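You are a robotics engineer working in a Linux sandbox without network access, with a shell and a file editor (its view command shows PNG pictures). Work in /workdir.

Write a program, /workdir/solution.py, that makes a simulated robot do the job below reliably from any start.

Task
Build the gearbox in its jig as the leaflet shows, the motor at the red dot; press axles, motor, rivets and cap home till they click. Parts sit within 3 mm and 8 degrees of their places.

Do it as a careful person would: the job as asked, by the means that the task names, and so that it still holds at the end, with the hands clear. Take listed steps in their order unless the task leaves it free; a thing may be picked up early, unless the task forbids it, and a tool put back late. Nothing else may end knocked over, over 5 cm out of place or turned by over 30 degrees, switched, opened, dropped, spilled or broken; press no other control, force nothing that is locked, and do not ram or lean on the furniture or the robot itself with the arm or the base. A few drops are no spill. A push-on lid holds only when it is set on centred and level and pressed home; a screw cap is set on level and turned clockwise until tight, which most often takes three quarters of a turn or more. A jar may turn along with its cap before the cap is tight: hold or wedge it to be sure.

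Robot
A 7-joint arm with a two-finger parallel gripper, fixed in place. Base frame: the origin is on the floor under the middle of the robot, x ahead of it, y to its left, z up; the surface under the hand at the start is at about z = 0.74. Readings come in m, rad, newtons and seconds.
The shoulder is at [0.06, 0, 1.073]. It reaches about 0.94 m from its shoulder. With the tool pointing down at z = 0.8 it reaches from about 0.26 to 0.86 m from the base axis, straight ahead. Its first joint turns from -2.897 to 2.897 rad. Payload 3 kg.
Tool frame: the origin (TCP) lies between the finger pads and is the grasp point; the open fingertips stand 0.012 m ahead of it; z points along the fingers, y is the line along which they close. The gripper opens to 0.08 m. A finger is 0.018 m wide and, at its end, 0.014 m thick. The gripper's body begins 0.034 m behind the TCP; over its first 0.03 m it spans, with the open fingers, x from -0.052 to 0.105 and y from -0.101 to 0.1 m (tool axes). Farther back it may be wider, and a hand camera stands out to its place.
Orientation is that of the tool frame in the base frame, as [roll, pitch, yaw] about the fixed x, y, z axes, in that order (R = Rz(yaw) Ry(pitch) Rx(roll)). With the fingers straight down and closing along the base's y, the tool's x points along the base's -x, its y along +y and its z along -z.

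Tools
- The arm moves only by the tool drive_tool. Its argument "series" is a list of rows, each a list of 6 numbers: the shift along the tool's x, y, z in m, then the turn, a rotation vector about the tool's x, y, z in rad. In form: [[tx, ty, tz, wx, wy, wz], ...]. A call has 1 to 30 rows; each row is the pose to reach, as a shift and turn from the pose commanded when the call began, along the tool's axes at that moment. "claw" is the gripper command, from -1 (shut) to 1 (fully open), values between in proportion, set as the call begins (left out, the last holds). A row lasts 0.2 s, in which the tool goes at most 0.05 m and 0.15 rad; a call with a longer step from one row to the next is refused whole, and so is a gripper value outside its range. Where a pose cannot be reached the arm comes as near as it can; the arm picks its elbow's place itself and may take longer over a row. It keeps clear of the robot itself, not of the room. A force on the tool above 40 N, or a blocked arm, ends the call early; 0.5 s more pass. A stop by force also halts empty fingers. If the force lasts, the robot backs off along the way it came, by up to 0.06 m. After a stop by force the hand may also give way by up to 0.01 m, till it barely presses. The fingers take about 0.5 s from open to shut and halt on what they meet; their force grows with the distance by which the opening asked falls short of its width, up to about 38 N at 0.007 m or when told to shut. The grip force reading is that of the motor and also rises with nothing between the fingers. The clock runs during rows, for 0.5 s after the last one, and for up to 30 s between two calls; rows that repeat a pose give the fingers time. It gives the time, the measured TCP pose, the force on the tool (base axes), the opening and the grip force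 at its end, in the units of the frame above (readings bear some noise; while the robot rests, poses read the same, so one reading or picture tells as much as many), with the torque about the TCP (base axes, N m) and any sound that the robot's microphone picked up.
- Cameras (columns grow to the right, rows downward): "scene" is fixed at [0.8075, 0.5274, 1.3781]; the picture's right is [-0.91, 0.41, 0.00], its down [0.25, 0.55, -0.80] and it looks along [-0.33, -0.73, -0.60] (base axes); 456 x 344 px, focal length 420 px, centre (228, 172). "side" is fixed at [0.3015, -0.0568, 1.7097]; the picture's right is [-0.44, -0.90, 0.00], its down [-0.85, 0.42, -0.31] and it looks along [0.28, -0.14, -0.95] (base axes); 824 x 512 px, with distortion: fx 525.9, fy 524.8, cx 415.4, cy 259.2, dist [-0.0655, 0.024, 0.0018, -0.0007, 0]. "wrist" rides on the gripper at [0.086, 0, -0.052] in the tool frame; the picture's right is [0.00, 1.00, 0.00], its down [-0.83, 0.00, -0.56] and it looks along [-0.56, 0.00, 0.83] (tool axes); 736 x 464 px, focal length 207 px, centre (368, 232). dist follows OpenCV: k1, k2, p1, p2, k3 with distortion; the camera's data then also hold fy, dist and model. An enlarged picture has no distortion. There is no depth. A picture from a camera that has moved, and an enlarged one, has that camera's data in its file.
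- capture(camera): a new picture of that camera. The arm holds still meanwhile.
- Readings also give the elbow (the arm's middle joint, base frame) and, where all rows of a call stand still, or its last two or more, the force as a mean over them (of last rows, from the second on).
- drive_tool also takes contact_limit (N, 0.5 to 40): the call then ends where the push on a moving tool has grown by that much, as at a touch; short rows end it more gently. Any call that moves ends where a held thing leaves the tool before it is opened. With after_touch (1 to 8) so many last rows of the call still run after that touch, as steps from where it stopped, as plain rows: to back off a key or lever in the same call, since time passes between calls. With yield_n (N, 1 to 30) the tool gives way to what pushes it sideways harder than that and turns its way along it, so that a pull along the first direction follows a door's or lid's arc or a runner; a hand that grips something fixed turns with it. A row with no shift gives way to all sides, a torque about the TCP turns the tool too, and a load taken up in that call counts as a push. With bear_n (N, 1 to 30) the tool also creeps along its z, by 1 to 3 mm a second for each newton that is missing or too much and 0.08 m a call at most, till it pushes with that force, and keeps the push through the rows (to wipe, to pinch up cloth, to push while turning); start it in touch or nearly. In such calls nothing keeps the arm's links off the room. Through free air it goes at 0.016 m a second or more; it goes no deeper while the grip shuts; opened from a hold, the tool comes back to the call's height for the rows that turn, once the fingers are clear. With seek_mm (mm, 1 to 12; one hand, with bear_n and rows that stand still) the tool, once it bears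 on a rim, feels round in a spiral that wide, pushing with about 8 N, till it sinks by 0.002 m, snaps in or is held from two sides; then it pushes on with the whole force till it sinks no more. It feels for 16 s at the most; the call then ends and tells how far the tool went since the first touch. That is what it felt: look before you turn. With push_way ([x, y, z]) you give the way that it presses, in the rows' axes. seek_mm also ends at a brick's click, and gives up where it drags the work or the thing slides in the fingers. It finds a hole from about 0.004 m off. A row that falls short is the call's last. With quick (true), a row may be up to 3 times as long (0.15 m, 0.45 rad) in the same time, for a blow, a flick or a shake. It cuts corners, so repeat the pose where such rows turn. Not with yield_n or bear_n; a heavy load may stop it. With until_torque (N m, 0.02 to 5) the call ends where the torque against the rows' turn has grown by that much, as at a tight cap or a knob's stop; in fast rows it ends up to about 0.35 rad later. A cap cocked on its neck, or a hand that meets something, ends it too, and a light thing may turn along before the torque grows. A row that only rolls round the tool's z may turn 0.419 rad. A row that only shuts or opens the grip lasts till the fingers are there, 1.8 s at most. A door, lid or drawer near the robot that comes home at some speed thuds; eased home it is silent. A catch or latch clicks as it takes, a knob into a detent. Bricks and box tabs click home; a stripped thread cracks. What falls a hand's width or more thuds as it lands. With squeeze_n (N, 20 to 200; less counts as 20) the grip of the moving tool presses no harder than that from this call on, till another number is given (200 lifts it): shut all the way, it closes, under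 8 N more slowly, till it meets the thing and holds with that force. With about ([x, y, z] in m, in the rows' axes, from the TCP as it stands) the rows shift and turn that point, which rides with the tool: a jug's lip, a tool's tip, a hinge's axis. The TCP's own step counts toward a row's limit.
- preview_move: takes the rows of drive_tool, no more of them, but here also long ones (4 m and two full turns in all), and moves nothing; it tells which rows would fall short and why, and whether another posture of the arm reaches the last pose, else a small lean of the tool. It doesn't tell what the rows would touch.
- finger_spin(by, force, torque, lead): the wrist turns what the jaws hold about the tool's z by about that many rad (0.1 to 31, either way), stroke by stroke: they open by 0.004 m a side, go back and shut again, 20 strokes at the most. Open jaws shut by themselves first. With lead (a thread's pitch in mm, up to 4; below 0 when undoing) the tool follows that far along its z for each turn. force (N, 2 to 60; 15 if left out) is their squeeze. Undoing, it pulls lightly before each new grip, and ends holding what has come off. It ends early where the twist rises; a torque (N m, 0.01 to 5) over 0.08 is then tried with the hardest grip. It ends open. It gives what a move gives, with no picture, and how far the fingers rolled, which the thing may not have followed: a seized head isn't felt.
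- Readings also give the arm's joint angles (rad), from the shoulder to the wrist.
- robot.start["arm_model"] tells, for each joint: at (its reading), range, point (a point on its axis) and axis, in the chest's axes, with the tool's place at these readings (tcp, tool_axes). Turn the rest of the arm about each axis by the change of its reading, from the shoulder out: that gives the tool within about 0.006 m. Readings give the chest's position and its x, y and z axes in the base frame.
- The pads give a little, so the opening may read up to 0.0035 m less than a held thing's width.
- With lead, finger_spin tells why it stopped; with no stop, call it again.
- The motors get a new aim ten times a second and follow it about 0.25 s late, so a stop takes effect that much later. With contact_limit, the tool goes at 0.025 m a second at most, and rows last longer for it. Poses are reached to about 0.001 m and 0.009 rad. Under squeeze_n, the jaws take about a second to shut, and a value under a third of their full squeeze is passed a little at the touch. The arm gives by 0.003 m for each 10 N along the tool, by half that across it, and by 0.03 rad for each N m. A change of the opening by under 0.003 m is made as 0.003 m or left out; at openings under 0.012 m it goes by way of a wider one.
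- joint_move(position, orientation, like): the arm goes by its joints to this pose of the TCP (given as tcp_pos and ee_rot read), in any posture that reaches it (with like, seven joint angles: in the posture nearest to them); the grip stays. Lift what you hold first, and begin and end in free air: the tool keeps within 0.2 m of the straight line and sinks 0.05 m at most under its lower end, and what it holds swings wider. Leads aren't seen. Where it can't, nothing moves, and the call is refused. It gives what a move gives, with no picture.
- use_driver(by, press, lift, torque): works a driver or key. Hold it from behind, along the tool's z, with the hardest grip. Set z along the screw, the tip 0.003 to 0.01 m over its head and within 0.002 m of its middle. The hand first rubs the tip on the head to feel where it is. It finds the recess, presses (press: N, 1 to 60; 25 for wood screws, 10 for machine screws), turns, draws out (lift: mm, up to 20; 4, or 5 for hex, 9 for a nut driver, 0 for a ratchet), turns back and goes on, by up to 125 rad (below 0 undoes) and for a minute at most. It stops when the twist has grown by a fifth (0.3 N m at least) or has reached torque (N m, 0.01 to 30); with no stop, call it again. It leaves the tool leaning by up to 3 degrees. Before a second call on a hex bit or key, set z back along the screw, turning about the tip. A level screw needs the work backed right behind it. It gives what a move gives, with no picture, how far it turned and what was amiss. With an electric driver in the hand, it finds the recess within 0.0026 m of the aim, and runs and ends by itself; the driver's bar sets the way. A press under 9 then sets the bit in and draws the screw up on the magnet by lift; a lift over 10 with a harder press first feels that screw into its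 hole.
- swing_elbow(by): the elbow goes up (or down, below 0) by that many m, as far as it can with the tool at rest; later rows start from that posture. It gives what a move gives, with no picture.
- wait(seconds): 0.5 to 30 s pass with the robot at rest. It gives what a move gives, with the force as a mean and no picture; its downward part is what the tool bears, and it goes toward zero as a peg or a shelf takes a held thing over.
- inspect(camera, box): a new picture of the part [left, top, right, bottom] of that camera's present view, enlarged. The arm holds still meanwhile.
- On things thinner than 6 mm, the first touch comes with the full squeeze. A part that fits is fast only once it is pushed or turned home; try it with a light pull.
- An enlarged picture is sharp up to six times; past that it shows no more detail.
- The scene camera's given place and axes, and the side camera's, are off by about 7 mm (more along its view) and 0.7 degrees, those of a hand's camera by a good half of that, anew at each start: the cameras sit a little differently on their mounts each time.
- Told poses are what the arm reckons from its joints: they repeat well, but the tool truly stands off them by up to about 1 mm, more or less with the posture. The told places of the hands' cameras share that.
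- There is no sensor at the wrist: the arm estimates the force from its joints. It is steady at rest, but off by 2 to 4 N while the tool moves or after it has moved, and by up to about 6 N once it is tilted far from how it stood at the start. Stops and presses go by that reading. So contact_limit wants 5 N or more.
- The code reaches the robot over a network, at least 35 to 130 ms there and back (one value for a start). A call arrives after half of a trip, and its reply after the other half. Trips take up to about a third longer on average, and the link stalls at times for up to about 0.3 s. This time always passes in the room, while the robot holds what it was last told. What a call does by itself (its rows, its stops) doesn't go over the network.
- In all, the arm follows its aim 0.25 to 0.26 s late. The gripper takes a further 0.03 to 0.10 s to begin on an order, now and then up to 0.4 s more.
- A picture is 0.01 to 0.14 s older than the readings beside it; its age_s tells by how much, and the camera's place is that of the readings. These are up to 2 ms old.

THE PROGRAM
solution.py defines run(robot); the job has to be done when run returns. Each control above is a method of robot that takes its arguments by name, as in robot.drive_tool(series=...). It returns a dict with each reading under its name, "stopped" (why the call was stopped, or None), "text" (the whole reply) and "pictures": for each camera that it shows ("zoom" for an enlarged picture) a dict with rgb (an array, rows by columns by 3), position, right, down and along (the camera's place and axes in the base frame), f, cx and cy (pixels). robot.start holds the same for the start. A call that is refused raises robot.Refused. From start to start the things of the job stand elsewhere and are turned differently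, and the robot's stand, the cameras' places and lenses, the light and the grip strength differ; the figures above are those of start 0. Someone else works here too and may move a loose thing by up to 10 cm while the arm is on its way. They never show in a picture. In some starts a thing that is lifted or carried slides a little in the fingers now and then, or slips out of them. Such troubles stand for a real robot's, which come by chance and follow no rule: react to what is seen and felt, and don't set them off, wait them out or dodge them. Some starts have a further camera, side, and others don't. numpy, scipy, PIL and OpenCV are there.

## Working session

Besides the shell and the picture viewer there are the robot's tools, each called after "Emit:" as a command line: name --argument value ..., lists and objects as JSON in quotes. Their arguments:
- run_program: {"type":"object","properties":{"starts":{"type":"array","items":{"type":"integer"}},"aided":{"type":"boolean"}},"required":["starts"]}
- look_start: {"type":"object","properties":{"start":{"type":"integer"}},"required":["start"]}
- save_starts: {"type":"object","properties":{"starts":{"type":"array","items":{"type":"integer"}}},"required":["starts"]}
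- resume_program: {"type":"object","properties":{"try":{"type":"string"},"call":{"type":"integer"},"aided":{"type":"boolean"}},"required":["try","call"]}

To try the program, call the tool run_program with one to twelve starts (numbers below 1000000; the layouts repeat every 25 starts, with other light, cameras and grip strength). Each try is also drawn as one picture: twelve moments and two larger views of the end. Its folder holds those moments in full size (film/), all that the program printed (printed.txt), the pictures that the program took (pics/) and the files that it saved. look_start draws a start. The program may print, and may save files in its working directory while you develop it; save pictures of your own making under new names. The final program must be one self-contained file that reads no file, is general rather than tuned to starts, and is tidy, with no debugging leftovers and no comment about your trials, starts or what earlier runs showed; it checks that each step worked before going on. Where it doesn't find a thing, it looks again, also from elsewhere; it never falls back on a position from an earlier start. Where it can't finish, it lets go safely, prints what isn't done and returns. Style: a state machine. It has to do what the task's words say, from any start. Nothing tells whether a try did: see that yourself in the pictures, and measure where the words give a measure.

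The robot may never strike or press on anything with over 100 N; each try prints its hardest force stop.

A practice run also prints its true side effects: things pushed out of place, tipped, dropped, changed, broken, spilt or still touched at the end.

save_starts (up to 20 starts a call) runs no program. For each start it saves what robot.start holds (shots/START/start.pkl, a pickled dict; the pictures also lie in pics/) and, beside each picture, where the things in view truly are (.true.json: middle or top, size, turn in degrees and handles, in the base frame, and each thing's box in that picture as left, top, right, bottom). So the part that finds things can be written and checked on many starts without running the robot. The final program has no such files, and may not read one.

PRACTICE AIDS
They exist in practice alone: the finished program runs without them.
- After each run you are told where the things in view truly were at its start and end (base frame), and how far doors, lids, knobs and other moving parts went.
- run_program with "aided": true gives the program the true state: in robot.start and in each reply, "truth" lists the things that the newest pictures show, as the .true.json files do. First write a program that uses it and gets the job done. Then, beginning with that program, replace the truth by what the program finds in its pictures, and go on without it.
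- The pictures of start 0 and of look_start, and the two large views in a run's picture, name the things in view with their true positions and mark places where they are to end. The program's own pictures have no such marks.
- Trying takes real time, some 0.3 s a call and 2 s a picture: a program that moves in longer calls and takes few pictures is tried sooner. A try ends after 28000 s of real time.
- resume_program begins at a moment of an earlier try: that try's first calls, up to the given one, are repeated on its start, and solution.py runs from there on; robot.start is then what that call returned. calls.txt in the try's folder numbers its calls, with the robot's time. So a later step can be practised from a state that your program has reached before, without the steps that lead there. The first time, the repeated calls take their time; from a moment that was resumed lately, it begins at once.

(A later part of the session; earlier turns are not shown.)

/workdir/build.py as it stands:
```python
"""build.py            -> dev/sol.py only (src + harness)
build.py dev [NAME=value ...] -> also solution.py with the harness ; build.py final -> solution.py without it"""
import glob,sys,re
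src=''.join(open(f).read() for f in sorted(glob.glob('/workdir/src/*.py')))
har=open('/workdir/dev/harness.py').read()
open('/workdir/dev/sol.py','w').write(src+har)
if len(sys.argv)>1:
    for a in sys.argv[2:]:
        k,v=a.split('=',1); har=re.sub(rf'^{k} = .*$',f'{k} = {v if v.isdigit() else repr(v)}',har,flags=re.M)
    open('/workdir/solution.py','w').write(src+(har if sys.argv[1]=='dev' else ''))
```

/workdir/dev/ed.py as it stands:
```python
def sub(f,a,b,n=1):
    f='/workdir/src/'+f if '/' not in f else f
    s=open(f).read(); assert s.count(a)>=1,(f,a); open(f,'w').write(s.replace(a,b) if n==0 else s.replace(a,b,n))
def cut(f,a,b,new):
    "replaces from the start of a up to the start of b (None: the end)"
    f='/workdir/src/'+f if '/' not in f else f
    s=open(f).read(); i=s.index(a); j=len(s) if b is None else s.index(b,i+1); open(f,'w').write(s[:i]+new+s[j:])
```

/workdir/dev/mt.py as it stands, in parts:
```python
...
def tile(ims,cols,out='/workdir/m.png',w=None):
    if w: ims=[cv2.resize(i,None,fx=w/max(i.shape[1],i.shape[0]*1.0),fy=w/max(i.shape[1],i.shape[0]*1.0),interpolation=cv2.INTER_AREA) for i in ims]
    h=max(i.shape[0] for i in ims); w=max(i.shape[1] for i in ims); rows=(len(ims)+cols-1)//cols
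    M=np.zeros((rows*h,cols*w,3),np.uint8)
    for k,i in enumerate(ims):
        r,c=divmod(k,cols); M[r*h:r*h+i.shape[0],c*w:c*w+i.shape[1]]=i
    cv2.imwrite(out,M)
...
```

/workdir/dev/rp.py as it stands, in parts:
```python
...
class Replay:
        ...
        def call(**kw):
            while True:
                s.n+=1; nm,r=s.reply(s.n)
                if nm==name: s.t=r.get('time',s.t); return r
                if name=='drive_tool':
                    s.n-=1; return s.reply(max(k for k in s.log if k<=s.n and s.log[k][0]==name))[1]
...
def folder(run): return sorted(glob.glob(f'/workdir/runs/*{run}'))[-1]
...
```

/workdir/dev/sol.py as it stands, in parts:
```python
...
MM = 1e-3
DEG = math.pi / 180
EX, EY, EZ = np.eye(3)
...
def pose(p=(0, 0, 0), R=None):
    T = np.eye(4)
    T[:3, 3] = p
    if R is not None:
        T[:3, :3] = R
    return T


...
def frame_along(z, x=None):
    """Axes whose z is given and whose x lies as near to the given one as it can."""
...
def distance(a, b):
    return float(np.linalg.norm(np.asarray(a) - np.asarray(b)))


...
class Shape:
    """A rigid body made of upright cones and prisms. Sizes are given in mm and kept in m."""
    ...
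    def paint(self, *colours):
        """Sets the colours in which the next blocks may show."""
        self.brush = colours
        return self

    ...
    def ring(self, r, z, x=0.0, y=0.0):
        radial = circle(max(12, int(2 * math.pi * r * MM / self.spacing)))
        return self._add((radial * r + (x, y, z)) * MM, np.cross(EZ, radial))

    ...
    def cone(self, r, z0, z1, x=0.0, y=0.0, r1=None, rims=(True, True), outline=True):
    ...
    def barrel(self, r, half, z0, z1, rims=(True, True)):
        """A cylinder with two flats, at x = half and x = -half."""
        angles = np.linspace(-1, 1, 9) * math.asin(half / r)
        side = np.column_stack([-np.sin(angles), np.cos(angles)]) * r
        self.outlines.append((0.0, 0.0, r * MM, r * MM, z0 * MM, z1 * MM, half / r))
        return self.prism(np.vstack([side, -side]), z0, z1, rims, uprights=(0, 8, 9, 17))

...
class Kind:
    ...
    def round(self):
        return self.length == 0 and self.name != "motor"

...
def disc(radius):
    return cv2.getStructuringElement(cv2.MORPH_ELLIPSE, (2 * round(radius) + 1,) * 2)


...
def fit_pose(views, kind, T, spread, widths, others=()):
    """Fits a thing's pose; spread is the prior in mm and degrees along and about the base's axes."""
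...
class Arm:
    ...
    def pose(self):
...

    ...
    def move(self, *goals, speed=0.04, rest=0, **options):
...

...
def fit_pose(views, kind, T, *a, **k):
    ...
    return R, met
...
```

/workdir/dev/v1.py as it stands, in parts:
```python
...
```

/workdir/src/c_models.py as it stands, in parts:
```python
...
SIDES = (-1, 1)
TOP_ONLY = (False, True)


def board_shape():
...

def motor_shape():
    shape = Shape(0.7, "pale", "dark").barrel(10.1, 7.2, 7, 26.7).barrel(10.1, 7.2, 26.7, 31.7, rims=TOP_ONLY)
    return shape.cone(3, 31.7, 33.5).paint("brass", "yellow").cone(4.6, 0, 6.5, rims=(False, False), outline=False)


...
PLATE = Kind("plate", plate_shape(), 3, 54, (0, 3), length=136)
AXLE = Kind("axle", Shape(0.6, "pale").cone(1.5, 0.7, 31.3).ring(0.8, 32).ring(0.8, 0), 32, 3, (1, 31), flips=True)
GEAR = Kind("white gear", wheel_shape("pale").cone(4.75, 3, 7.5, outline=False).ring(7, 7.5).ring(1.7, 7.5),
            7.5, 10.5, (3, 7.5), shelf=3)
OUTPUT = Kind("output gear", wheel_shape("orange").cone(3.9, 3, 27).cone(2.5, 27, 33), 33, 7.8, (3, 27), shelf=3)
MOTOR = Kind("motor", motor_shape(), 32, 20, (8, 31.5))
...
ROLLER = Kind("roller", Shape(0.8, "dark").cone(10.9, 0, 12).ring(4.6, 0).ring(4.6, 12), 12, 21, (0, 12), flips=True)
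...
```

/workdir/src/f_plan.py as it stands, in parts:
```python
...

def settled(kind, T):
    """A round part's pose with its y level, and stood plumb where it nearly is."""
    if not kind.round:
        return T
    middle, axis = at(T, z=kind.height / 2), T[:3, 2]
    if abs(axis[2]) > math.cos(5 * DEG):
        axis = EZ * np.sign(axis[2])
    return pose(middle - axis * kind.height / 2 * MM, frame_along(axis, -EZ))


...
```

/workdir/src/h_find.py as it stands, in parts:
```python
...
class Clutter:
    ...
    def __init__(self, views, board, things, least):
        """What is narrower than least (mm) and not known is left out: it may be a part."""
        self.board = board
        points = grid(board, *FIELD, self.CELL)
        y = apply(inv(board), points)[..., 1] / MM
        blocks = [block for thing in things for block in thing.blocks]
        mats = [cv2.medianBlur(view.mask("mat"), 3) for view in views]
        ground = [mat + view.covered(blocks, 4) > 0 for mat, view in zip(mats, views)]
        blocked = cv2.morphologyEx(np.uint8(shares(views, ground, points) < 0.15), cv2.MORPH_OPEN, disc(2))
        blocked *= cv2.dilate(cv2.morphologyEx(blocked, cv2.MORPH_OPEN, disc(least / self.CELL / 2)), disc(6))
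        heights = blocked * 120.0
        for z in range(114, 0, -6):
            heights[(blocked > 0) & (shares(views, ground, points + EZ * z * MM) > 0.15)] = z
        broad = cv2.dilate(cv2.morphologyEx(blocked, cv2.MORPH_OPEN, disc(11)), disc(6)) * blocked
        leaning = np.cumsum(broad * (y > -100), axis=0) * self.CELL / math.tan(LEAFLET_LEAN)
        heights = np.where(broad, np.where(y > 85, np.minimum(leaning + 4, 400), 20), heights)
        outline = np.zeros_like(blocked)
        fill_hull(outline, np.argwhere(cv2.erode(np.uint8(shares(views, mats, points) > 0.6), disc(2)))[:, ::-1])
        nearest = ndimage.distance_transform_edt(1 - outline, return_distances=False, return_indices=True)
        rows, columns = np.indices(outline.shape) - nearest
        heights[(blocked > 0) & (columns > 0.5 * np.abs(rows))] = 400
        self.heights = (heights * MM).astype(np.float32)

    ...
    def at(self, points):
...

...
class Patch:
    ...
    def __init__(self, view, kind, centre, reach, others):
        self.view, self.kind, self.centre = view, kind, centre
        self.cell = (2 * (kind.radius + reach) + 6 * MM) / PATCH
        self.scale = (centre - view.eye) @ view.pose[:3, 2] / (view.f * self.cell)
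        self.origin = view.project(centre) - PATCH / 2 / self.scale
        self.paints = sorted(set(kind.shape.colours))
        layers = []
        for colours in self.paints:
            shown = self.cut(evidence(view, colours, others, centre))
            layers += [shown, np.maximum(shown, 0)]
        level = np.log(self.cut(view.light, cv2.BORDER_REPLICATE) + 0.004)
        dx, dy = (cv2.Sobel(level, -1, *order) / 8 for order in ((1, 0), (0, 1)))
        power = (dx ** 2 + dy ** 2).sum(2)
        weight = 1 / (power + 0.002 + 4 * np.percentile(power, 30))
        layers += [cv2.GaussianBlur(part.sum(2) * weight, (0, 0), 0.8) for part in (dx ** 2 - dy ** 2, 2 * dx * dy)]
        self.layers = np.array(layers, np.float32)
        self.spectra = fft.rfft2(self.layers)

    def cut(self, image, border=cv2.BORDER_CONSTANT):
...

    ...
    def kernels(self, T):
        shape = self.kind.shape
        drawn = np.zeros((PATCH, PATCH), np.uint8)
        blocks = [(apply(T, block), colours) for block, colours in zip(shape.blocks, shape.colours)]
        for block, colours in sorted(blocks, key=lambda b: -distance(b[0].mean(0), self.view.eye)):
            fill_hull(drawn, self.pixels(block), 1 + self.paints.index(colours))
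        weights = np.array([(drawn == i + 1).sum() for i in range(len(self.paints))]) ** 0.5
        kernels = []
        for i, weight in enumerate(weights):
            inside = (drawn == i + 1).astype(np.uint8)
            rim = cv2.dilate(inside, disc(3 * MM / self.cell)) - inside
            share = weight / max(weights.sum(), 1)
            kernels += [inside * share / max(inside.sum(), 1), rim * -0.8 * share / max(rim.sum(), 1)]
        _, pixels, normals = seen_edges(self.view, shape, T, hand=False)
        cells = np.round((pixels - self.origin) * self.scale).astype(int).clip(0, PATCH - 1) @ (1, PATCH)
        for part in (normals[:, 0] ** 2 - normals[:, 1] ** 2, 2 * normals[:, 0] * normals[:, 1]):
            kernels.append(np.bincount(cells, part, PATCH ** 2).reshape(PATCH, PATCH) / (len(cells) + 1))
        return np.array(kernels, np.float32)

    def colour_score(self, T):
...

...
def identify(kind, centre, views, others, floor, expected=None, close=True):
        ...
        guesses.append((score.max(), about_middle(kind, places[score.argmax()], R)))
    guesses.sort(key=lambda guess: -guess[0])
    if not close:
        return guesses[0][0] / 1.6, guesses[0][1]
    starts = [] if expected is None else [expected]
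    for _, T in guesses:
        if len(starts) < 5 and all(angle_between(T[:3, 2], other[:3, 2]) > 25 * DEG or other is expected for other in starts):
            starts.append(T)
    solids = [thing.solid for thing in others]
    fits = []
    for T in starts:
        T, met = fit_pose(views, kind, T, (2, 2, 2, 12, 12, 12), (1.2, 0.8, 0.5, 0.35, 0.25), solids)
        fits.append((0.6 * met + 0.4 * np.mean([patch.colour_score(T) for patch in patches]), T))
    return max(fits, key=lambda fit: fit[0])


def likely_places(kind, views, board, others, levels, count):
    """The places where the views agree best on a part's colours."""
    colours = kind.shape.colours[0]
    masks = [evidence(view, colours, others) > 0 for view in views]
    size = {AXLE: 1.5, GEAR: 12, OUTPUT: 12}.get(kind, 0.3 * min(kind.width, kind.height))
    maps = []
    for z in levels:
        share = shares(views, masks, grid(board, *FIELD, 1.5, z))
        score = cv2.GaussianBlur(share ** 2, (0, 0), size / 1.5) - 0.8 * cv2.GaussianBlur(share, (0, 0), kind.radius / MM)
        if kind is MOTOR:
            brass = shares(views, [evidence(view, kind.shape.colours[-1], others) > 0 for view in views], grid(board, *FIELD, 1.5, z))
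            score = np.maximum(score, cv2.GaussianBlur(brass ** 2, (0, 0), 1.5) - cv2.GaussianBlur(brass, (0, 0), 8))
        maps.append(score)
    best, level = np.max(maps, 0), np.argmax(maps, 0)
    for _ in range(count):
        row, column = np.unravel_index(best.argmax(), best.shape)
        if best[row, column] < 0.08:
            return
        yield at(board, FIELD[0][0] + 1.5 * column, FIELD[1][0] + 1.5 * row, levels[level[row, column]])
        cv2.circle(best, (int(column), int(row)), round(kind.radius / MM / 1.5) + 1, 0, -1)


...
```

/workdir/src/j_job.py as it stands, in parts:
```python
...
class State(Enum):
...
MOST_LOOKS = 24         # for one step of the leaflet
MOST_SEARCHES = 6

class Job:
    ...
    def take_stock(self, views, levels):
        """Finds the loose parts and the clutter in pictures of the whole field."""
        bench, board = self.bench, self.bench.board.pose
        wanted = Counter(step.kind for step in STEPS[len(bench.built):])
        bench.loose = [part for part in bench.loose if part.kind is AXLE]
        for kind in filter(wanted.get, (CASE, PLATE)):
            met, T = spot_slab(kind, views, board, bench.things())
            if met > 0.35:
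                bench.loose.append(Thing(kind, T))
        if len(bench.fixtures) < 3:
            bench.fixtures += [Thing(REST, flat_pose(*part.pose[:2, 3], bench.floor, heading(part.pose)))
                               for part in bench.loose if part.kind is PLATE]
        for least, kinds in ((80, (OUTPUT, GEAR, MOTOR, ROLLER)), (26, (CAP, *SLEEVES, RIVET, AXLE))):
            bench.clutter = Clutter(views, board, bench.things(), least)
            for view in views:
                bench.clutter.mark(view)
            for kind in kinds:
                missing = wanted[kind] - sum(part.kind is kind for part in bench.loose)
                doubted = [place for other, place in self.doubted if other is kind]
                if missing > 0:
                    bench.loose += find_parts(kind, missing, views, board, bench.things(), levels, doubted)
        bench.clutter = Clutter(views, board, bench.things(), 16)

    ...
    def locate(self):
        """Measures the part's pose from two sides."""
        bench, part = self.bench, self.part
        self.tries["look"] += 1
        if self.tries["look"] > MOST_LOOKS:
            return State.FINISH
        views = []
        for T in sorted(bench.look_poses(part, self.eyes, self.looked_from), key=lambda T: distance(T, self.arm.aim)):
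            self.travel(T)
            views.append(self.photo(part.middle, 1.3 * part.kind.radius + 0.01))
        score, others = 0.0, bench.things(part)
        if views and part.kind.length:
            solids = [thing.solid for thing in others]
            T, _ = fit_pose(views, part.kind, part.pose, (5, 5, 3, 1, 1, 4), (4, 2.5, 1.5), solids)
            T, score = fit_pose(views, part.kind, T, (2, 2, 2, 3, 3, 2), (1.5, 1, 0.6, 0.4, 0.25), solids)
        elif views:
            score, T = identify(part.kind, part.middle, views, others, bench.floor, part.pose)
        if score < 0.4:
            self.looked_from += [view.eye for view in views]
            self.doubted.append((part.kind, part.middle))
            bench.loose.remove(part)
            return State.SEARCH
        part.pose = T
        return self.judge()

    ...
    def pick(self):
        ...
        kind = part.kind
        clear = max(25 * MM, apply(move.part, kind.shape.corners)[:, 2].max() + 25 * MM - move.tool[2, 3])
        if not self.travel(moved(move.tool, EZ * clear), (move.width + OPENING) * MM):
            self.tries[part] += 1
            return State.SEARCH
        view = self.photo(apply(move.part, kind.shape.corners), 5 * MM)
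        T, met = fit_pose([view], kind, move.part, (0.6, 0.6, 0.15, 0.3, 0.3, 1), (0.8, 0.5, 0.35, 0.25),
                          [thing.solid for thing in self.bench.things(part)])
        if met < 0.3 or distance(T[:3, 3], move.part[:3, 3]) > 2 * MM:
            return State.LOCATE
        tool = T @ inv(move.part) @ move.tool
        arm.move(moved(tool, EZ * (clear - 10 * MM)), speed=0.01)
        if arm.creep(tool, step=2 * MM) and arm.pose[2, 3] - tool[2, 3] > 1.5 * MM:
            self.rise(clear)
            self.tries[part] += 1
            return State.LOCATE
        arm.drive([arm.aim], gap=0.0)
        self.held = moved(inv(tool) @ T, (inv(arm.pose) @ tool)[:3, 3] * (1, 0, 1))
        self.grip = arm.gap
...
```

View /workdir/m.png

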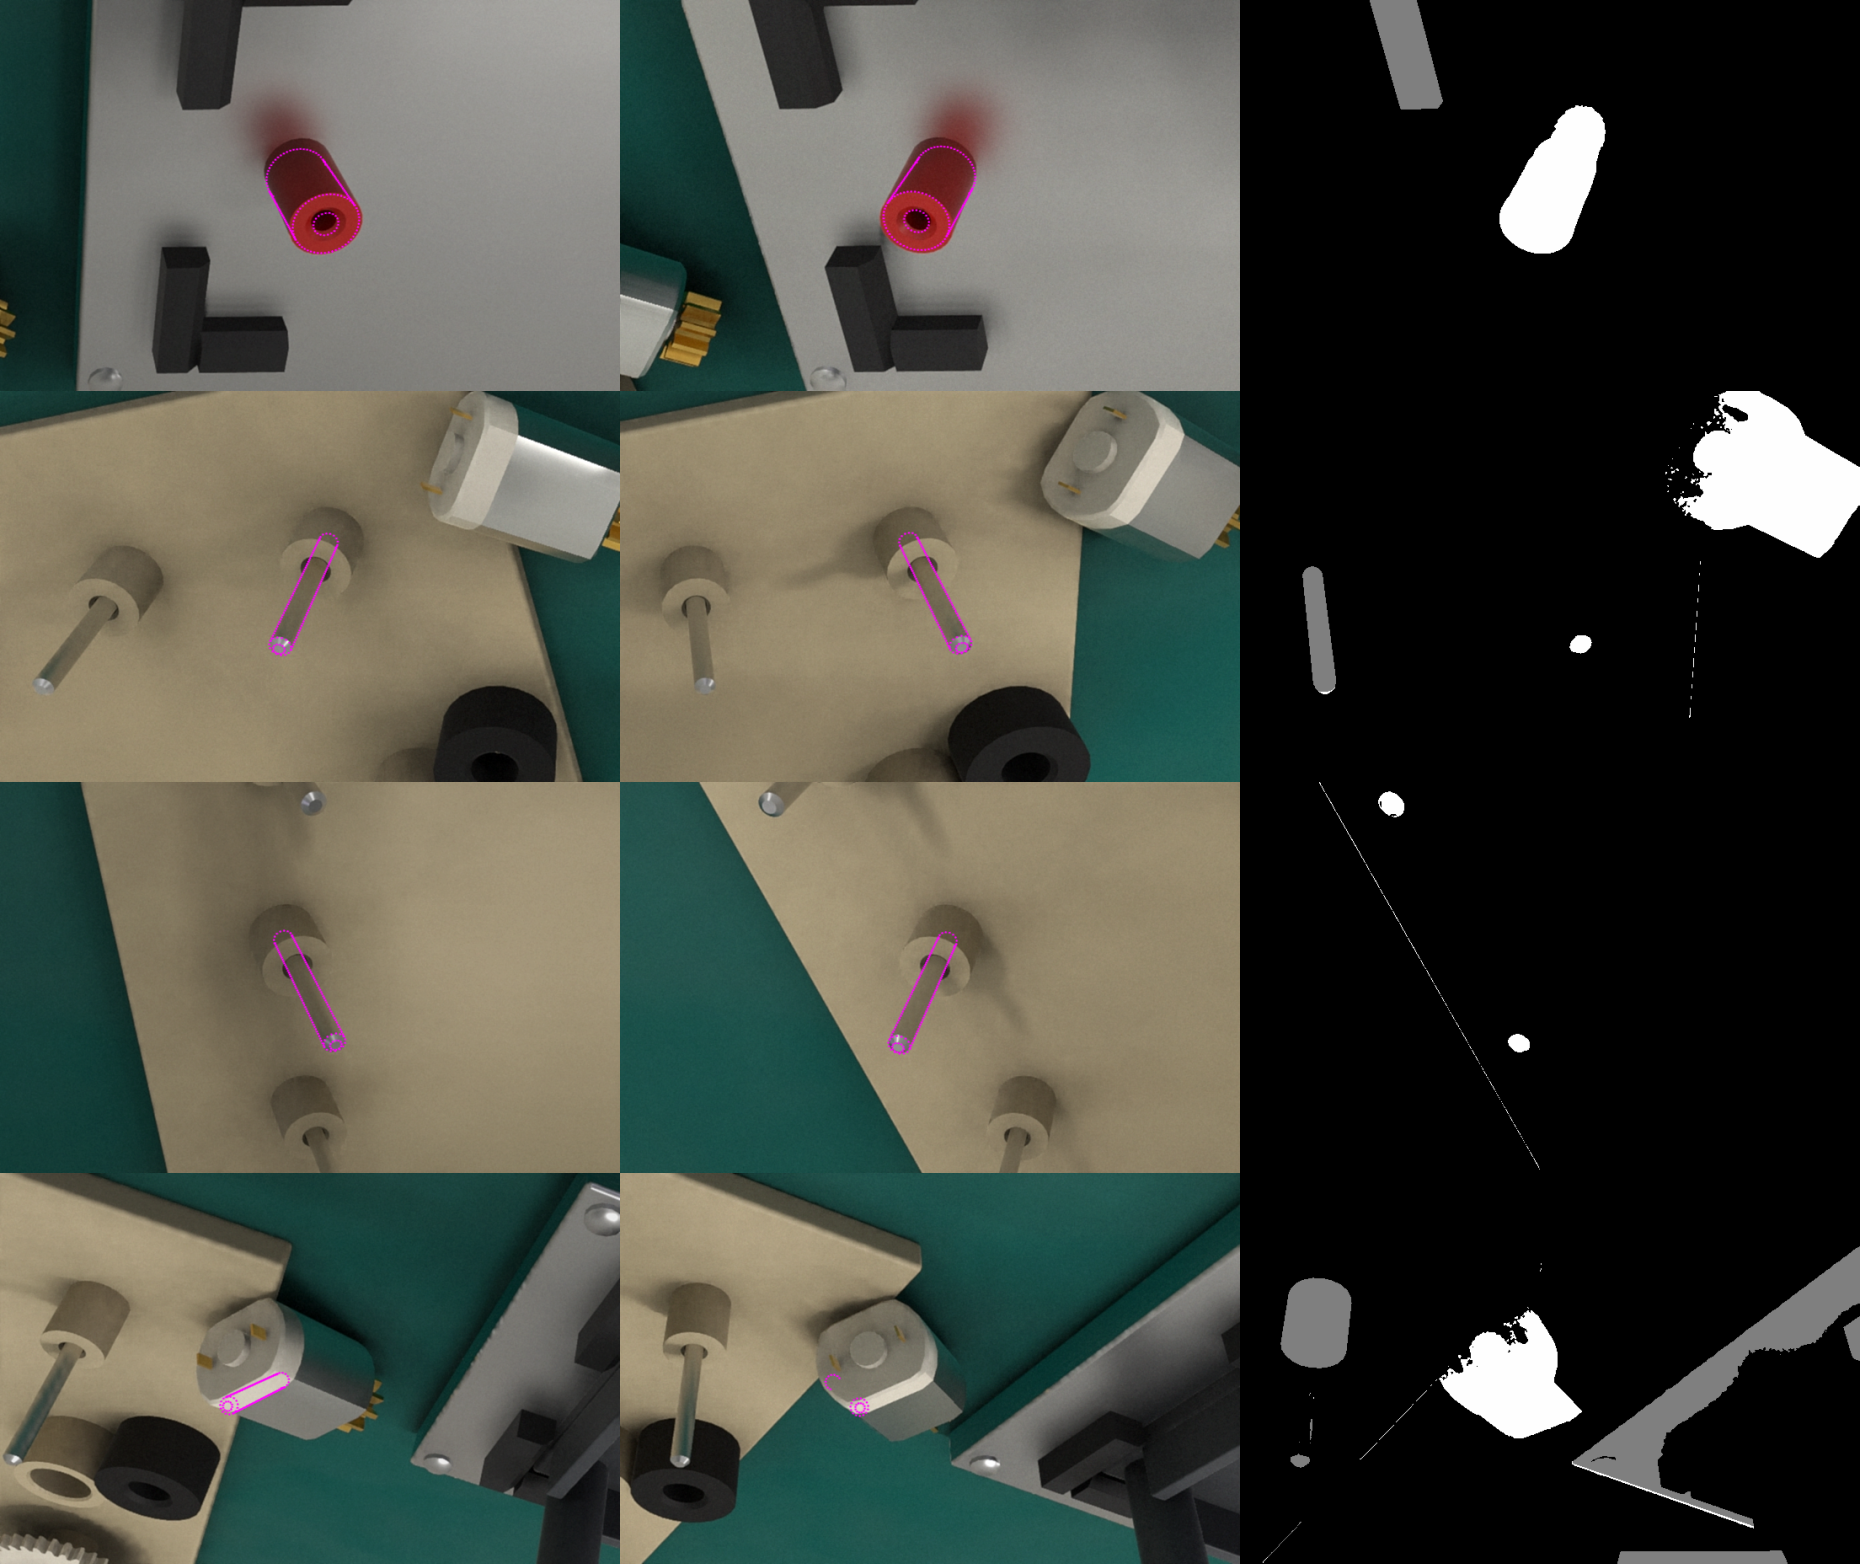

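```bash
cd /workdir/dev && python - <<'E'
from ed import *
sub('c_models.py','''TOP_ONLY = (False, True)
''','''TOP_ONLY = (False, True)
MIRROR = ("pale", "beige", "mat", "dark")
''')
sub('c_models.py','''def motor_shape():
    shape = Shape(0.7, "pale", "dark").barrel(10.1, 7.2, 7, 26.7).barrel(10.1, 7.2, 26.7, 31.7, rims=TOP_ONLY)
    return shape.cone(3, 31.7, 33.5).paint("brass", "yellow").cone(4.6, 0, 6.5, rims=(False, False), outline=False)
''','''def axle_shape():
    shape = Shape(0.6, "pale").cone(0.8, 0, 0.7, r1=1.5).cone(1.5, 31.3, 32, r1=0.8)
    return shape.paint(*MIRROR).cone(1.5, 0.7, 31.3, rims=NO_RIMS)


def motor_shape():
    shape = Shape(0.7, "pale").barrel(10.1, 7.2, 26.7, 31.7).cone(3, 31.7, 33.5)
    shape.paint(*MIRROR).barrel(10.1, 7.2, 7, 26.7, rims=(True, False))
    return shape.paint("brass", "yellow").cone(4.6, 0, 6.5, rims=NO_RIMS, outline=False)
''')
sub('c_models.py','TOP_ONLY = (False, True)','TOP_ONLY, NO_RIMS = (False, True), (False, False)')
sub('c_models.py','Shape(0.6, "pale").cone(1.5, 0.7, 31.3).ring(0.8, 32).ring(0.8, 0)','axle_shape()')
sub('h_find.py','''        self.paints = sorted(set(kind.shape.colours))
        layers = []
        for colours in self.paints:''','''        self.paints = sorted(set(kind.shape.colours) - {MIRROR}) + [MIRROR]
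        layers = []
        for colours in self.paints[:-1]:''')
sub('h_find.py','''        weights = np.array([(drawn == i + 1).sum() for i in range(len(self.paints))]) ** 0.5
''','''        weights = np.array([(drawn == i).sum() for i in range(1, len(self.paints))]) ** 0.5
''')
sub('h_find.py','''            rim = cv2.dilate(inside, disc(3 * MM / self.cell)) - inside
''','''            rim = (cv2.dilate(inside, disc(3 * MM / self.cell)) - inside) * (drawn != len(self.paints))
''')
cut('h_find.py','''    solids = [thing.solid for thing in others]
    fits = []
    for T in starts:''','def likely_places','''    solids = [thing.solid for thing in others]

    def fitted(T, lean, bonus=0.0):
        T, met = fit_pose(views, kind, T, (2, 2, 2, lean, lean, 12), (1.2, 0.8, 0.5, 0.35, 0.25), solids)
        return 0.6 * met + 0.4 * np.mean([patch.colour_score(T) for patch in patches]) + bonus, T

    best = max((fitted(T, 12) for T in starts), key=lambda fit: fit[0])
    plumb = settled(kind, best[1], 15)
    return max(best, fitted(plumb, 0.01, 0.02), key=lambda fit: fit[0]) if abs(plumb[2, 2]) > 0.9999 else best


''')
sub('f_plan.py','''def settled(kind, T):
    """A round part's pose with its y level, and stood plumb where it nearly is."""
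    if not kind.round:
        return T
    middle, axis = at(T, z=kind.height / 2), T[:3, 2]
    if abs(axis[2]) > math.cos(5 * DEG):
        axis = EZ * np.sign(axis[2])
    return pose(middle - axis * kind.height / 2 * MM, frame_along(axis, -EZ))
''','''def settled(kind, T, within=5):
    """A part's pose, stood plumb where it is so within some degrees; a round one with its y level."""
    middle, axis = at(T, z=kind.height / 2), T[:3, 2]
    if abs(axis[2]) > math.cos(within * DEG) and not kind.length:
        axis = EZ * np.sign(axis[2])
    return pose(middle - axis * kind.height / 2 * MM, frame_along(axis, -EZ if kind.round else T[:3, 0]))
''')
sub('j_job.py','(OUTPUT, GEAR, MOTOR, ROLLER)','(OUTPUT, GEAR, ROLLER, MOTOR)')
sub('h_find.py','''heights[(blocked > 0) & (columns > 0.5 * np.abs(rows))] = 400''','''heights[(blocked > 0) & (columns > np.maximum(0.5 * np.abs(rows), 1)) & (broad > 0)] = 400''')
E
cd .. && python build.py && cd dev && python v1.py 015_start0 22 56 78 167; cat t14.py
```

```text
22 red sleeve 0.65 0
56 axle 0.64 0
78 axle 0.67 0
167 axle 0.25 69
from off import *
ims=[]
for s in map(int,sys.argv[1:]):
    robot,arm,eyes,V=setup(s); sv=[V[f's{i}'] for i in range(9)]; fv=[V['f16'],V['f70']]; t=time.time()
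    m=eyes.fit_place(fv); [eyes.correct(v) for v in sv]
    sc,B=spot_board([View(robot.start['pictures']['scene'])],flat_pose(0,0,TABLE,0),(-1000,1000),(-1000,1000),10,5)
    sc2,B=spot_board(sv,B,(-260,260),(-200,200),3,2)
    B,m1=fit_pose(sv,BOARD,B,(5,5,3,.01,.01,2),(4,2.5,1.5)); board=Thing(BOARD,B)
    m2=eyes.fit_turn(sv,[board],(2,1.2,.8,.5)); eyes.balance(sv,board); things=[board]; ms=[]
    for k in (JIG,CASE,PLATE):
        mm,T=spot_slab(k,sv,board.pose,things); things.append(Thing(k,T)); ms.append(mm)
    eyes.fit_place(fv); m3=eyes.fit_turn(sv,things,(1,.6,.4,.3))
    P=things[-1].pose; things.append(Thing(REST,flat_pose(*P[:2,3],board.pose[2,3],heading(P))))
    print(s,np.round([m,sc,sc2,m1,m2,*ms,m3],2),round(time.time()-t,1))
    for c in AXLE_CUPS: things.append(Thing(AXLE,board.pose@pose(np.r_[c,6]*MM)))
    C=Clutter(sv,board.pose,things); [C.mark(v) for v in sv]
    for kind,n in [(OUTPUT,1),(GEAR,3),(MOTOR,1),(ROLLER,1),(CAP,1),*[(k,1) for k in SLEEVES],(RIVET,4)]:
        F=find_parts(kind,n,sv,board.pose,things); out=[]
        for sc,th in F[:n]:
            things.append(th)
            tt=min(truth.things(s),key=lambda t:distance(t['centre'],th.middle)); out.append(f"{distance(tt['centre'],th.middle)*1000:.1f} t{tilt_of(th.pose)/DEG:.0f}/{tt['tilt']}")
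        print('  ',kind.name,np.round([f[0] for f in F],2),out)
    H=Clutter(sv,board.pose,things).heights; print(round(time.time()-t,1))
    P=grid(board.pose,*FIELD,2,5); im=np.dstack([shares(sv,[v.rgb[...,c] for v in sv],P) for c in (2,1,0)]).astype(np.uint8)
    for th in things[1:]:
        for b in th.blocks:
            px=(apply(inv(board.pose),b)[:,:2]*1000-[FIELD[0][0],FIELD[1][0]])/2; cv2.polylines(im,[cv2.convexHull(np.int32(px*16))],True,(255,0,255),1,cv2.LINE_AA,4)
    ims+=[im[::-1],cv2.applyColorMap(np.uint8(np.clip(cv2.resize(H,im.shape[1::-1],interpolation=0)/.15,0,1)*255),cv2.COLORMAP_TURBO)[::-1]]
tile(ims,4)
```

```bash
cd /workdir/dev && python - <<'E'
from ed import *
sub('j_job.py','''        if score < 0.4:
            self.looked_from''','''        if score < 0.4 or self.tries[part] >= 4:
            self.looked_from''')
sub('j_job.py','''        if met < 0.3 or distance(T[:3, 3], move.part[:3, 3]) > 2 * MM:
            return State.LOCATE''','''        if met < 0.3 or distance(T[:3, 3], move.part[:3, 3]) > 2 * MM:
            self.tries[part] += 1
            return State.LOCATE''')
sub('j_job.py','MOST_SEARCHES = 6','MOST_SEARCHES = 2')
E
cd .. && python build.py dev
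```

```text
(no output)
```

Emit:
run_program --starts '[0]'

```text
start 0: the program ran to its end; ended at 317 s after 158 calls; force stops 0; side effects: wj axle1 is still touched; picture: runs/016_start0/film.png
truly, at the start (base frame, m): grey gear case middle [0.498, -0.107, 0.757], turned 71.0 degrees; white gear middle [0.76, -0.104, 0.758], turned -89.0 degrees; white gear middle [0.761, -0.154, 0.758], turned -89.0 degrees; white gear middle [0.762, -0.204, 0.758], turned -89.0 degrees; orange output gear middle [0.688, -0.258, 0.762], turned -163.0 degrees; long red sleeve middle [0.619, -0.008, 0.756], turned -57.0 degrees; middle yellow sleeve middle [0.729, -0.353, 0.752], turned -143.0 degrees; short blue sleeve middle [0.755, -0.36, 0.75], turned -95.0 degrees; blue top plate middle [0.569, -0.345, 0.75], turned -91.0 degrees; black feed roller middle [0.693, -0.087, 0.752], turned -121.0 degrees; small motor middle [0.643, -0.067, 0.751], turned 91.0 degrees; black push rivet middle [0.493, -0.217, 0.745], turned -80.0 degrees; black push rivet middle [0.812, -0.291, 0.745], turned -42.0 degrees; black push rivet middle [0.586, -0.424, 0.745], turned -89.0 degrees; black push rivet middle [0.407, -0.381, 0.745], turned -155.0 degrees; green shaft cap middle [0.643, -0.383, 0.75], turned -6.0 degrees
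truly, at the end (base frame, m): grey gear case middle [0.526, -0.115, 0.935], turned -17.0 degrees; white gear middle [0.76, -0.104, 0.758], turned -89.0 degrees; white gear middle [0.761, -0.154, 0.758], turned -89.0 degrees; white gear middle [0.761, -0.204, 0.758], turned -89.0 degrees; orange output gear middle [0.688, -0.258, 0.762], turned -163.0 degrees; long red sleeve middle [0.457, 0.232, 0.748], turned 3.0 degrees; middle yellow sleeve middle [0.729, -0.353, 0.752], turned -143.0 degrees; short blue sleeve middle [0.755, -0.36, 0.75], turned -95.0 degrees; blue top plate middle [0.569, -0.345, 0.75], turned -91.0 degrees; black feed roller middle [0.693, -0.087, 0.752], turned -121.0 degrees; steel axle middle [0.497, -0.106, 0.939], turned 47.0 degrees; steel axle middle [0.52, -0.113, 0.938], turned 42.0 degrees; steel axle middle [0.648, -0.177, 0.762], turned -89.0 degrees; steel axle middle [0.649, -0.213, 0.762], turned -89.0 degrees; small motor middle [0.643, -0.067, 0.751], turned 91.0 degrees; black push rivet middle [0.493, -0.217, 0.745], turned -80.0 degrees
Not built in: axle, axle, white gear, white gear, white gear, output gear, motor, red sleeve, yellow sleeve, blue sleeve, plate, rivet, rivet, rivet, rivet, roller, cap
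built 3 cpu 78 {'SEARCH': 3, 'LOCATE': 7, 'PICK': 4, 'PRESS': 2}
```

```bash
cd /workdir && tr() { cut -c1-${2:-230} runs/$1/trace.txt; }; tr 016_start0 | sed -n '32,200p' | grep -v "fit plate"
```

```text
    fit jig met=0.81 d=[-1.2  -0.23  0.17] r=[-0.07 -0.17  0.06]
    fit case met=0.69 d=[0.02 0.57 0.41] r=[-0.09 -0.18  0.1 ]
[51] INSERT->RELEASE case b=[-279.13  -82.53   41.39] t0 seat[ 1.28 16.34  0.3 ] q3=-0.41 cpu=0.0 t=104
[53] RELEASE->CHECK case b=[-278.92  -83.8    25.31] t0 seat[0.17 0.25 0.25] q3=-0.48 cpu=0.0 t=108
[55] CHECK->CHOOSE case b=[-278.96  -84.29   24.94] t0 q3=-0.48 cpu=0.2 t=108
    fit case met=0.78 d=[-0.54  0.19 -0.11] r=[ 0.13 -0.04 -0.1 ]
    fit case met=0.78 d=[-0.54  0.19 -0.36] r=[ 0.13 -0.04 -0.1 ]
[56] CHOOSE->LOCATE axle b=[-126.  -58.   22.] t0 q3=-0.48 cpu=0.0 t=108
[56] LOCATE->PLAN axle b=[-125.9   -58.19   23.17] t0 q3=-0.29 cpu=0.7 t=114
    identify axle score=0.71 d=[-0.19 -0.1   1.17] tilt=0
[60] PLAN->PICK axle b=[-125.9   -58.19   23.17] t0 goal=seat cost=0.0 w=3.0 rough=False tilt 0->0 lift=0.0 mid=[ 0. -0. 16.] q3=-0.29 cpu=3.8 t=114
[60] PICK->CARRY axle b=[-125.9   -58.19   23.17] t0 gap=2.0 q3=-0.27 cpu=0.1 t=126
    fit axle met=0.92 d=[-0.21 -0.16 -0.02] r=[ 0.01 -0.02 -0.  ]
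[66] CARRY->INSERT axle b=[-309.59  -83.87   44.35] t0 seat[ 1.48 16.04  0.15] q3=-0.10 cpu=0.7 t=130
    fit case met=0.71 d=[ 1.42  0.88 -0.15] r=[-0.03  0.2   0.03]
    fit axle met=0.82 d=[-0.22 -0.07 -0.02] r=[-1.    1.86 -0.  ]
[69] INSERT->RELEASE axle b=[-309.59  -83.87   44.35] t0 seat[ 1.48 16.04  0.15] q3=-0.06 cpu=0.0 t=151
    #71 ['contact_limit=7'] stop=stopped in row 6: the force on the tool  heard=None z=791.7 F=[-2. -0.  2.] went=None
    #72 ['bear_n=9', 'seek_mm=2'] stop=None heard=None z=786.3 F=[1. 2. 8.] went=[-0.0018, -0.0023, -0.0053]
[73] RELEASE->CHECK axle b=[-307.89  -83.64   29.62] t0 seat[2.29 1.31 0.33] q3=-0.07 cpu=0.0 t=155
[75] CHECK->PRESS axle b=[-309.56  -82.25   30.12] t0 seat[0.29 1.8  0.19] q3=-0.07 cpu=0.1 t=155
    fit axle met=0.83 d=[ 0.16 -0.24  1.6 ] r=[-0.07  0.32  0.  ]
    fit axle met=0.85 d=[ 0.16 -0.25  0.5 ] r=[0.01 0.19 0.  ]
[76] PRESS->CHECK axle b=[-309.56  -82.25   28.32] t0 seat[0.29 0.   0.19] q3=-0.13 cpu=0.1 t=165
    #79 ['contact_limit=6'] stop=stopped in row 9: the force on the tool  heard=None z=799.0 F=[-1.  0.  2.] went=None
    #80 ['bear_n=20'] stop=None heard=snap z=796.2 F=[-0.  1. 21.] went=None
[81] CHECK->CHOOSE axle b=[-309.81  -82.4    28.32] t0 q3=-0.13 cpu=0.0 t=165
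    fit axle met=0.88 d=[ 0.17 -0.77  0.55] r=[0.09 0.19 0.  ]
[82] CHOOSE->LOCATE axle b=[-90. -58.  22.] t0 q3=-0.13 cpu=0.0 t=165
[82] LOCATE->PLAN axle b=[-89.75 -58.12  22.95] t0 q3=-0.28 cpu=0.6 t=170
    identify axle score=0.67 d=[-0.11 -0.26  0.95] tilt=0
[86] PLAN->PICK axle b=[-89.75 -58.12  22.95] t0 goal=seat cost=0.0 w=3.0 rough=False tilt 0->0 lift=0.0 mid=[-0.  0. 16.] q3=-0.28 cpu=3.6 t=170
[86] PICK->CARRY axle b=[-89.75 -58.12  22.95] t0 gap=2.0 q3=-0.25 cpu=0.1 t=182
    fit axle met=0.89 d=[ 0.07 -0.32  0.01] r=[ 0.04 -0.   -0.  ]
[92] CARRY->INSERT axle b=[-285.66  -82.26   47.56] t0 seat[ 0.69 19.32  0.3 ] q3=-0.04 cpu=0.6 t=186
    fit case met=0.69 d=[-0.02 -0.6  -0.05] r=[-0.08  0.08 -0.04]
    fit axle met=0.91 d=[-0.27 -0.19 -0.01] r=[-1.85  1.99 -0.01]
[95] INSERT->RELEASE axle b=[-285.66  -82.26   47.56] t0 seat[ 0.69 19.32  0.3 ] q3=-0.00 cpu=0.0 t=193
    #97 ['contact_limit=7'] stop=stopped in row 5: the force on the tool  heard=None z=794.3 F=[-1.  0.  2.] went=None
    #98 ['bear_n=9', 'seek_mm=2'] stop=stopped in row 3: it sank and bears agai heard=None z=786.3 F=[-1.  1.  3.] went=[-0.0006, 0.0001, -0.0078]
[99] RELEASE->CHECK axle b=[-285.08  -82.36   29.87] t0 seat[0.46 1.62 0.05] q3=-0.00 cpu=0.0 t=196
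[101] CHECK->PRESS axle b=[-285.16  -82.71   31.37] t0 seat[0.11 3.13 0.12] q3=-0.00 cpu=0.1 t=196
    fit axle met=0.85 d=[ 0.09 -0.06  1.86] r=[ 0.18  0.13 -0.  ]
    fit axle met=0.94 d=[ 0.09 -0.06  1.51] r=[ 0.12  0.03 -0.  ]
[102] PRESS->CHECK axle b=[-285.16  -82.71   28.25] t0 seat[0.11 0.   0.12] q3=-0.17 cpu=0.1 t=210
    #105 ['contact_limit=6'] stop=stopped in row 11: the force on the tool heard=None z=799.1 F=[-1. -1.  2.] went=None
    #106 ['bear_n=20'] stop=None heard=None z=797.9 F=[-4. -1. 19.] went=None
    #107 ['bear_n=30'] stop=None heard=snap z=790.7 F=[-2. -0. 26.] went=None
[108] CHECK->CHOOSE axle b=[-285.22  -82.79   28.25] t0 q3=-0.17 cpu=0.1 t=210
    fit axle met=0.50 d=[ 0.   -0.02  0.23] r=[-0.51 -0.07  0.  ]
[109] CHOOSE->LOCATE axle b=[-54. -58.  22.] t0 q3=-0.17 cpu=0.0 t=210
[109] LOCATE->SEARCH axle b=[-54. -58.  22.] t0 q3=-0.28 cpu=0.6 t=215
    identify axle score=0.10 d=[15.96 -1.56  6.84] tilt=47
[113] SEARCH->CHOOSE axle b=[-54. -58.  22.] t0 axle[-18 -58  22]; plate[ 113 -140   11]; output gear[ 27 -18  19]; white gear[-20  58  14]; white gear[-75  55  19]; white gear[-124   55   19]; roller[91 53 32]; motor[-318   71   
[131] CHOOSE->LOCATE axle b=[-18. -58.  22.] t0 q3=-0.24 cpu=0.0 t=238
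[131] LOCATE->SEARCH axle b=[-18. -58.  22.] t0 q3=-0.25 cpu=0.5 t=263
    identify axle score=0.12 d=[  4.05  15.92 -12.28] tilt=84
[135] SEARCH->CHOOSE axle b=[-18. -58.  22.] t0 axle[ 159 -115   13]; plate[ 113 -140   11]; output gear[ 27 -18  19]; white gear[-22  60   5]; white gear[-76  55  19]; white gear[-163  -66   17]; roller[-143  -12   11]; motor[-12
[153] CHOOSE->LOCATE axle b=[ 158.8  -114.52   13.26] t90 q3=0.09 cpu=0.0 t=289
[153] LOCATE->SEARCH axle b=[ 158.8  -114.52   13.26] t90 q3=0.05 cpu=0.6 t=314
    identify axle score=0.21 d=[ 5.19 -3.88 -9.24] tilt=59
[157] SEARCH->FINISH axle b=[ 158.8  -114.52   13.26] t90 plate[ 113 -140   11]; output gear[ 27 -18  19]; white gear[-22  60   5]; white gear[-76  55  19]; white gear[-163  -66   17]; roller[-143  -12   11]; motor[-126   55   14]
[157] FINISH->DONE axle b=[ 158.8  -114.52   13.26] t90 q3=0.19 cpu=0.0 t=317
```

```bash
cd /workdir/dev && cat > pv.py <<'E'
"pv.py run call...: the pictures of these calls (or the next picture after), brightened"
from rp import *
d=folder(sys.argv[1]); R=Replay(d,0); ims=[]
for n in map(int,sys.argv[2:]):
    k=min(k for k in R.files if k>=n); im=cv2.imread(R.files[k]); g=min(3,190/np.percentile(im,95))
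    im=np.uint8(np.clip(im*g,0,255)); cv2.putText(im,str(k),(5,25),0,0.8,(0,255,255),2); ims.append(im)
tile(ims,min(3,len(ims)) if len(ims)!=4 else 2,w=560 if len(ims)>4 else 700)
E
python pv.py 016_start0 94 95 102 109 111 113; python - <<'E'
from rp import *
R=Replay(folder('016_start0'),0)
for n in list(range(70,82))+list(range(96,111)):
    nm,kw,r=R.log[n]
    if nm=='drive_tool': print(n,len(kw['series']),{k:v for k,v in kw.items() if k not in('series','push_way')},np.round(np.array(r['tcp_pos'])*1000,1),np.round(r['force'],1),round(r['finger_gap']*1000,1),round(r['finger_force']),r['stopped'])
E
```

```text
70 5 {} [621.3  79.1 793.3] [-1.2 -0.3  0.7] 2.0 38 None
71 8 {'contact_limit': 7} [621.4  79.1 791.7] [-1.5 -0.2  1.9] 2.0 38 stopped in row 6: the force on the tool changed by as much as was asked; the commanded pose now lies on the row's line, as far along as the tool got
72 3 {'bear_n': 9, 'seek_mm': 2} [619.5  76.6 786.3] [1.  2.1 7.6] 2.0 38 None
73 2 {'contact_limit': 7} [619.6  76.6 786.2] [-0.4  2.1 11.8] 2.0 38 None
74 1 {'claw': -0.825} [619.4  76.5 786.3] [0.5 1.1 1.6] 8.2 0 None
75 6 {} [618.2  76.5 806.3] [-0.6  0.5  1.7] 8.2 0 None
77 7 {'claw': -1.0} [620.   82.8 818.5] [-0.3  0.   1. ] 0.0 29 None
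78 5 {} [620.   82.8 803.3] [-0.3 -0.5  1.5] 0.0 29 None
79 9 {'contact_limit': 6} [620.4  81.9 799. ] [-1.3  0.   2.1] 0.0 30 stopped in row 9: the force on the tool changed by as much as was asked; the commanded pose now lies on the row's line, as far along as the tool got
80 8 {'bear_n': 20} [623.   82.8 796.2] [-0.3  1.2 20.6] 0.0 29 None
81 6 {} [620.   82.8 816.4] [-0.1  0.9  0.9] 0.0 30 None
96 5 {} [620.8  54.2 796.6] [-0.1 -0.1  2.1] 2.0 38 None
97 11 {'contact_limit': 7} [621.1  53.9 794.3] [-0.8  0.   2.3] 2.0 38 stopped in row 5: the force on the tool changed by as much as was asked; the commanded pose now lies on the row's line, as far along as the tool got
98 3 {'bear_n': 9, 'seek_mm': 2} [620.8  53.6 786.3] [-1.4  0.6  3. ] 2.0 38 stopped in row 3: it sank and bears again, or is held from two sides; the commanded pose is now the measured one
99 2 {'contact_limit': 7} [620.9  53.5 786.2] [-2.2  0.6  6.4] 2.0 38 None
100 1 {'claw': -0.825} [620.8  53.6 786.2] [-1.   0.6  1.7] 8.2 0 None
101 6 {} [620.6  53.6 809.3] [-0.2  0.4  1.8] 8.2 0 None
103 11 {'claw': -1.0} [620.9  58.2 818.7] [-0.4 -0.3 -0.1] 0.0 30 None
104 5 {} [621.   58.5 804.1] [-1.2 -0.4  1.4] 0.0 30 None
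105 11 {'contact_limit': 6} [621.   57.9 799.1] [-1.3 -0.6  2.4] 0.0 29 stopped in row 11: the force on the tool changed by as much as was asked; the commanded pose now lies on the row's line, as far along as the tool got
106 8 {'bear_n': 20} [622.5  58.2 797.9] [-4.2 -0.9 19.2] 0.0 30 None
107 8 {'bear_n': 30} [624.2  58.  790.7] [-1.9 -0.3 25.6] 0.0 29 None
108 6 {} [620.9  58.1 808.5] [-0.6 -0.3  0.2] 0.0 29 None
110 10 {} [ 671.8 -137.2  841.3] [0.8 1.7 0.2] 0.0 29 None
```

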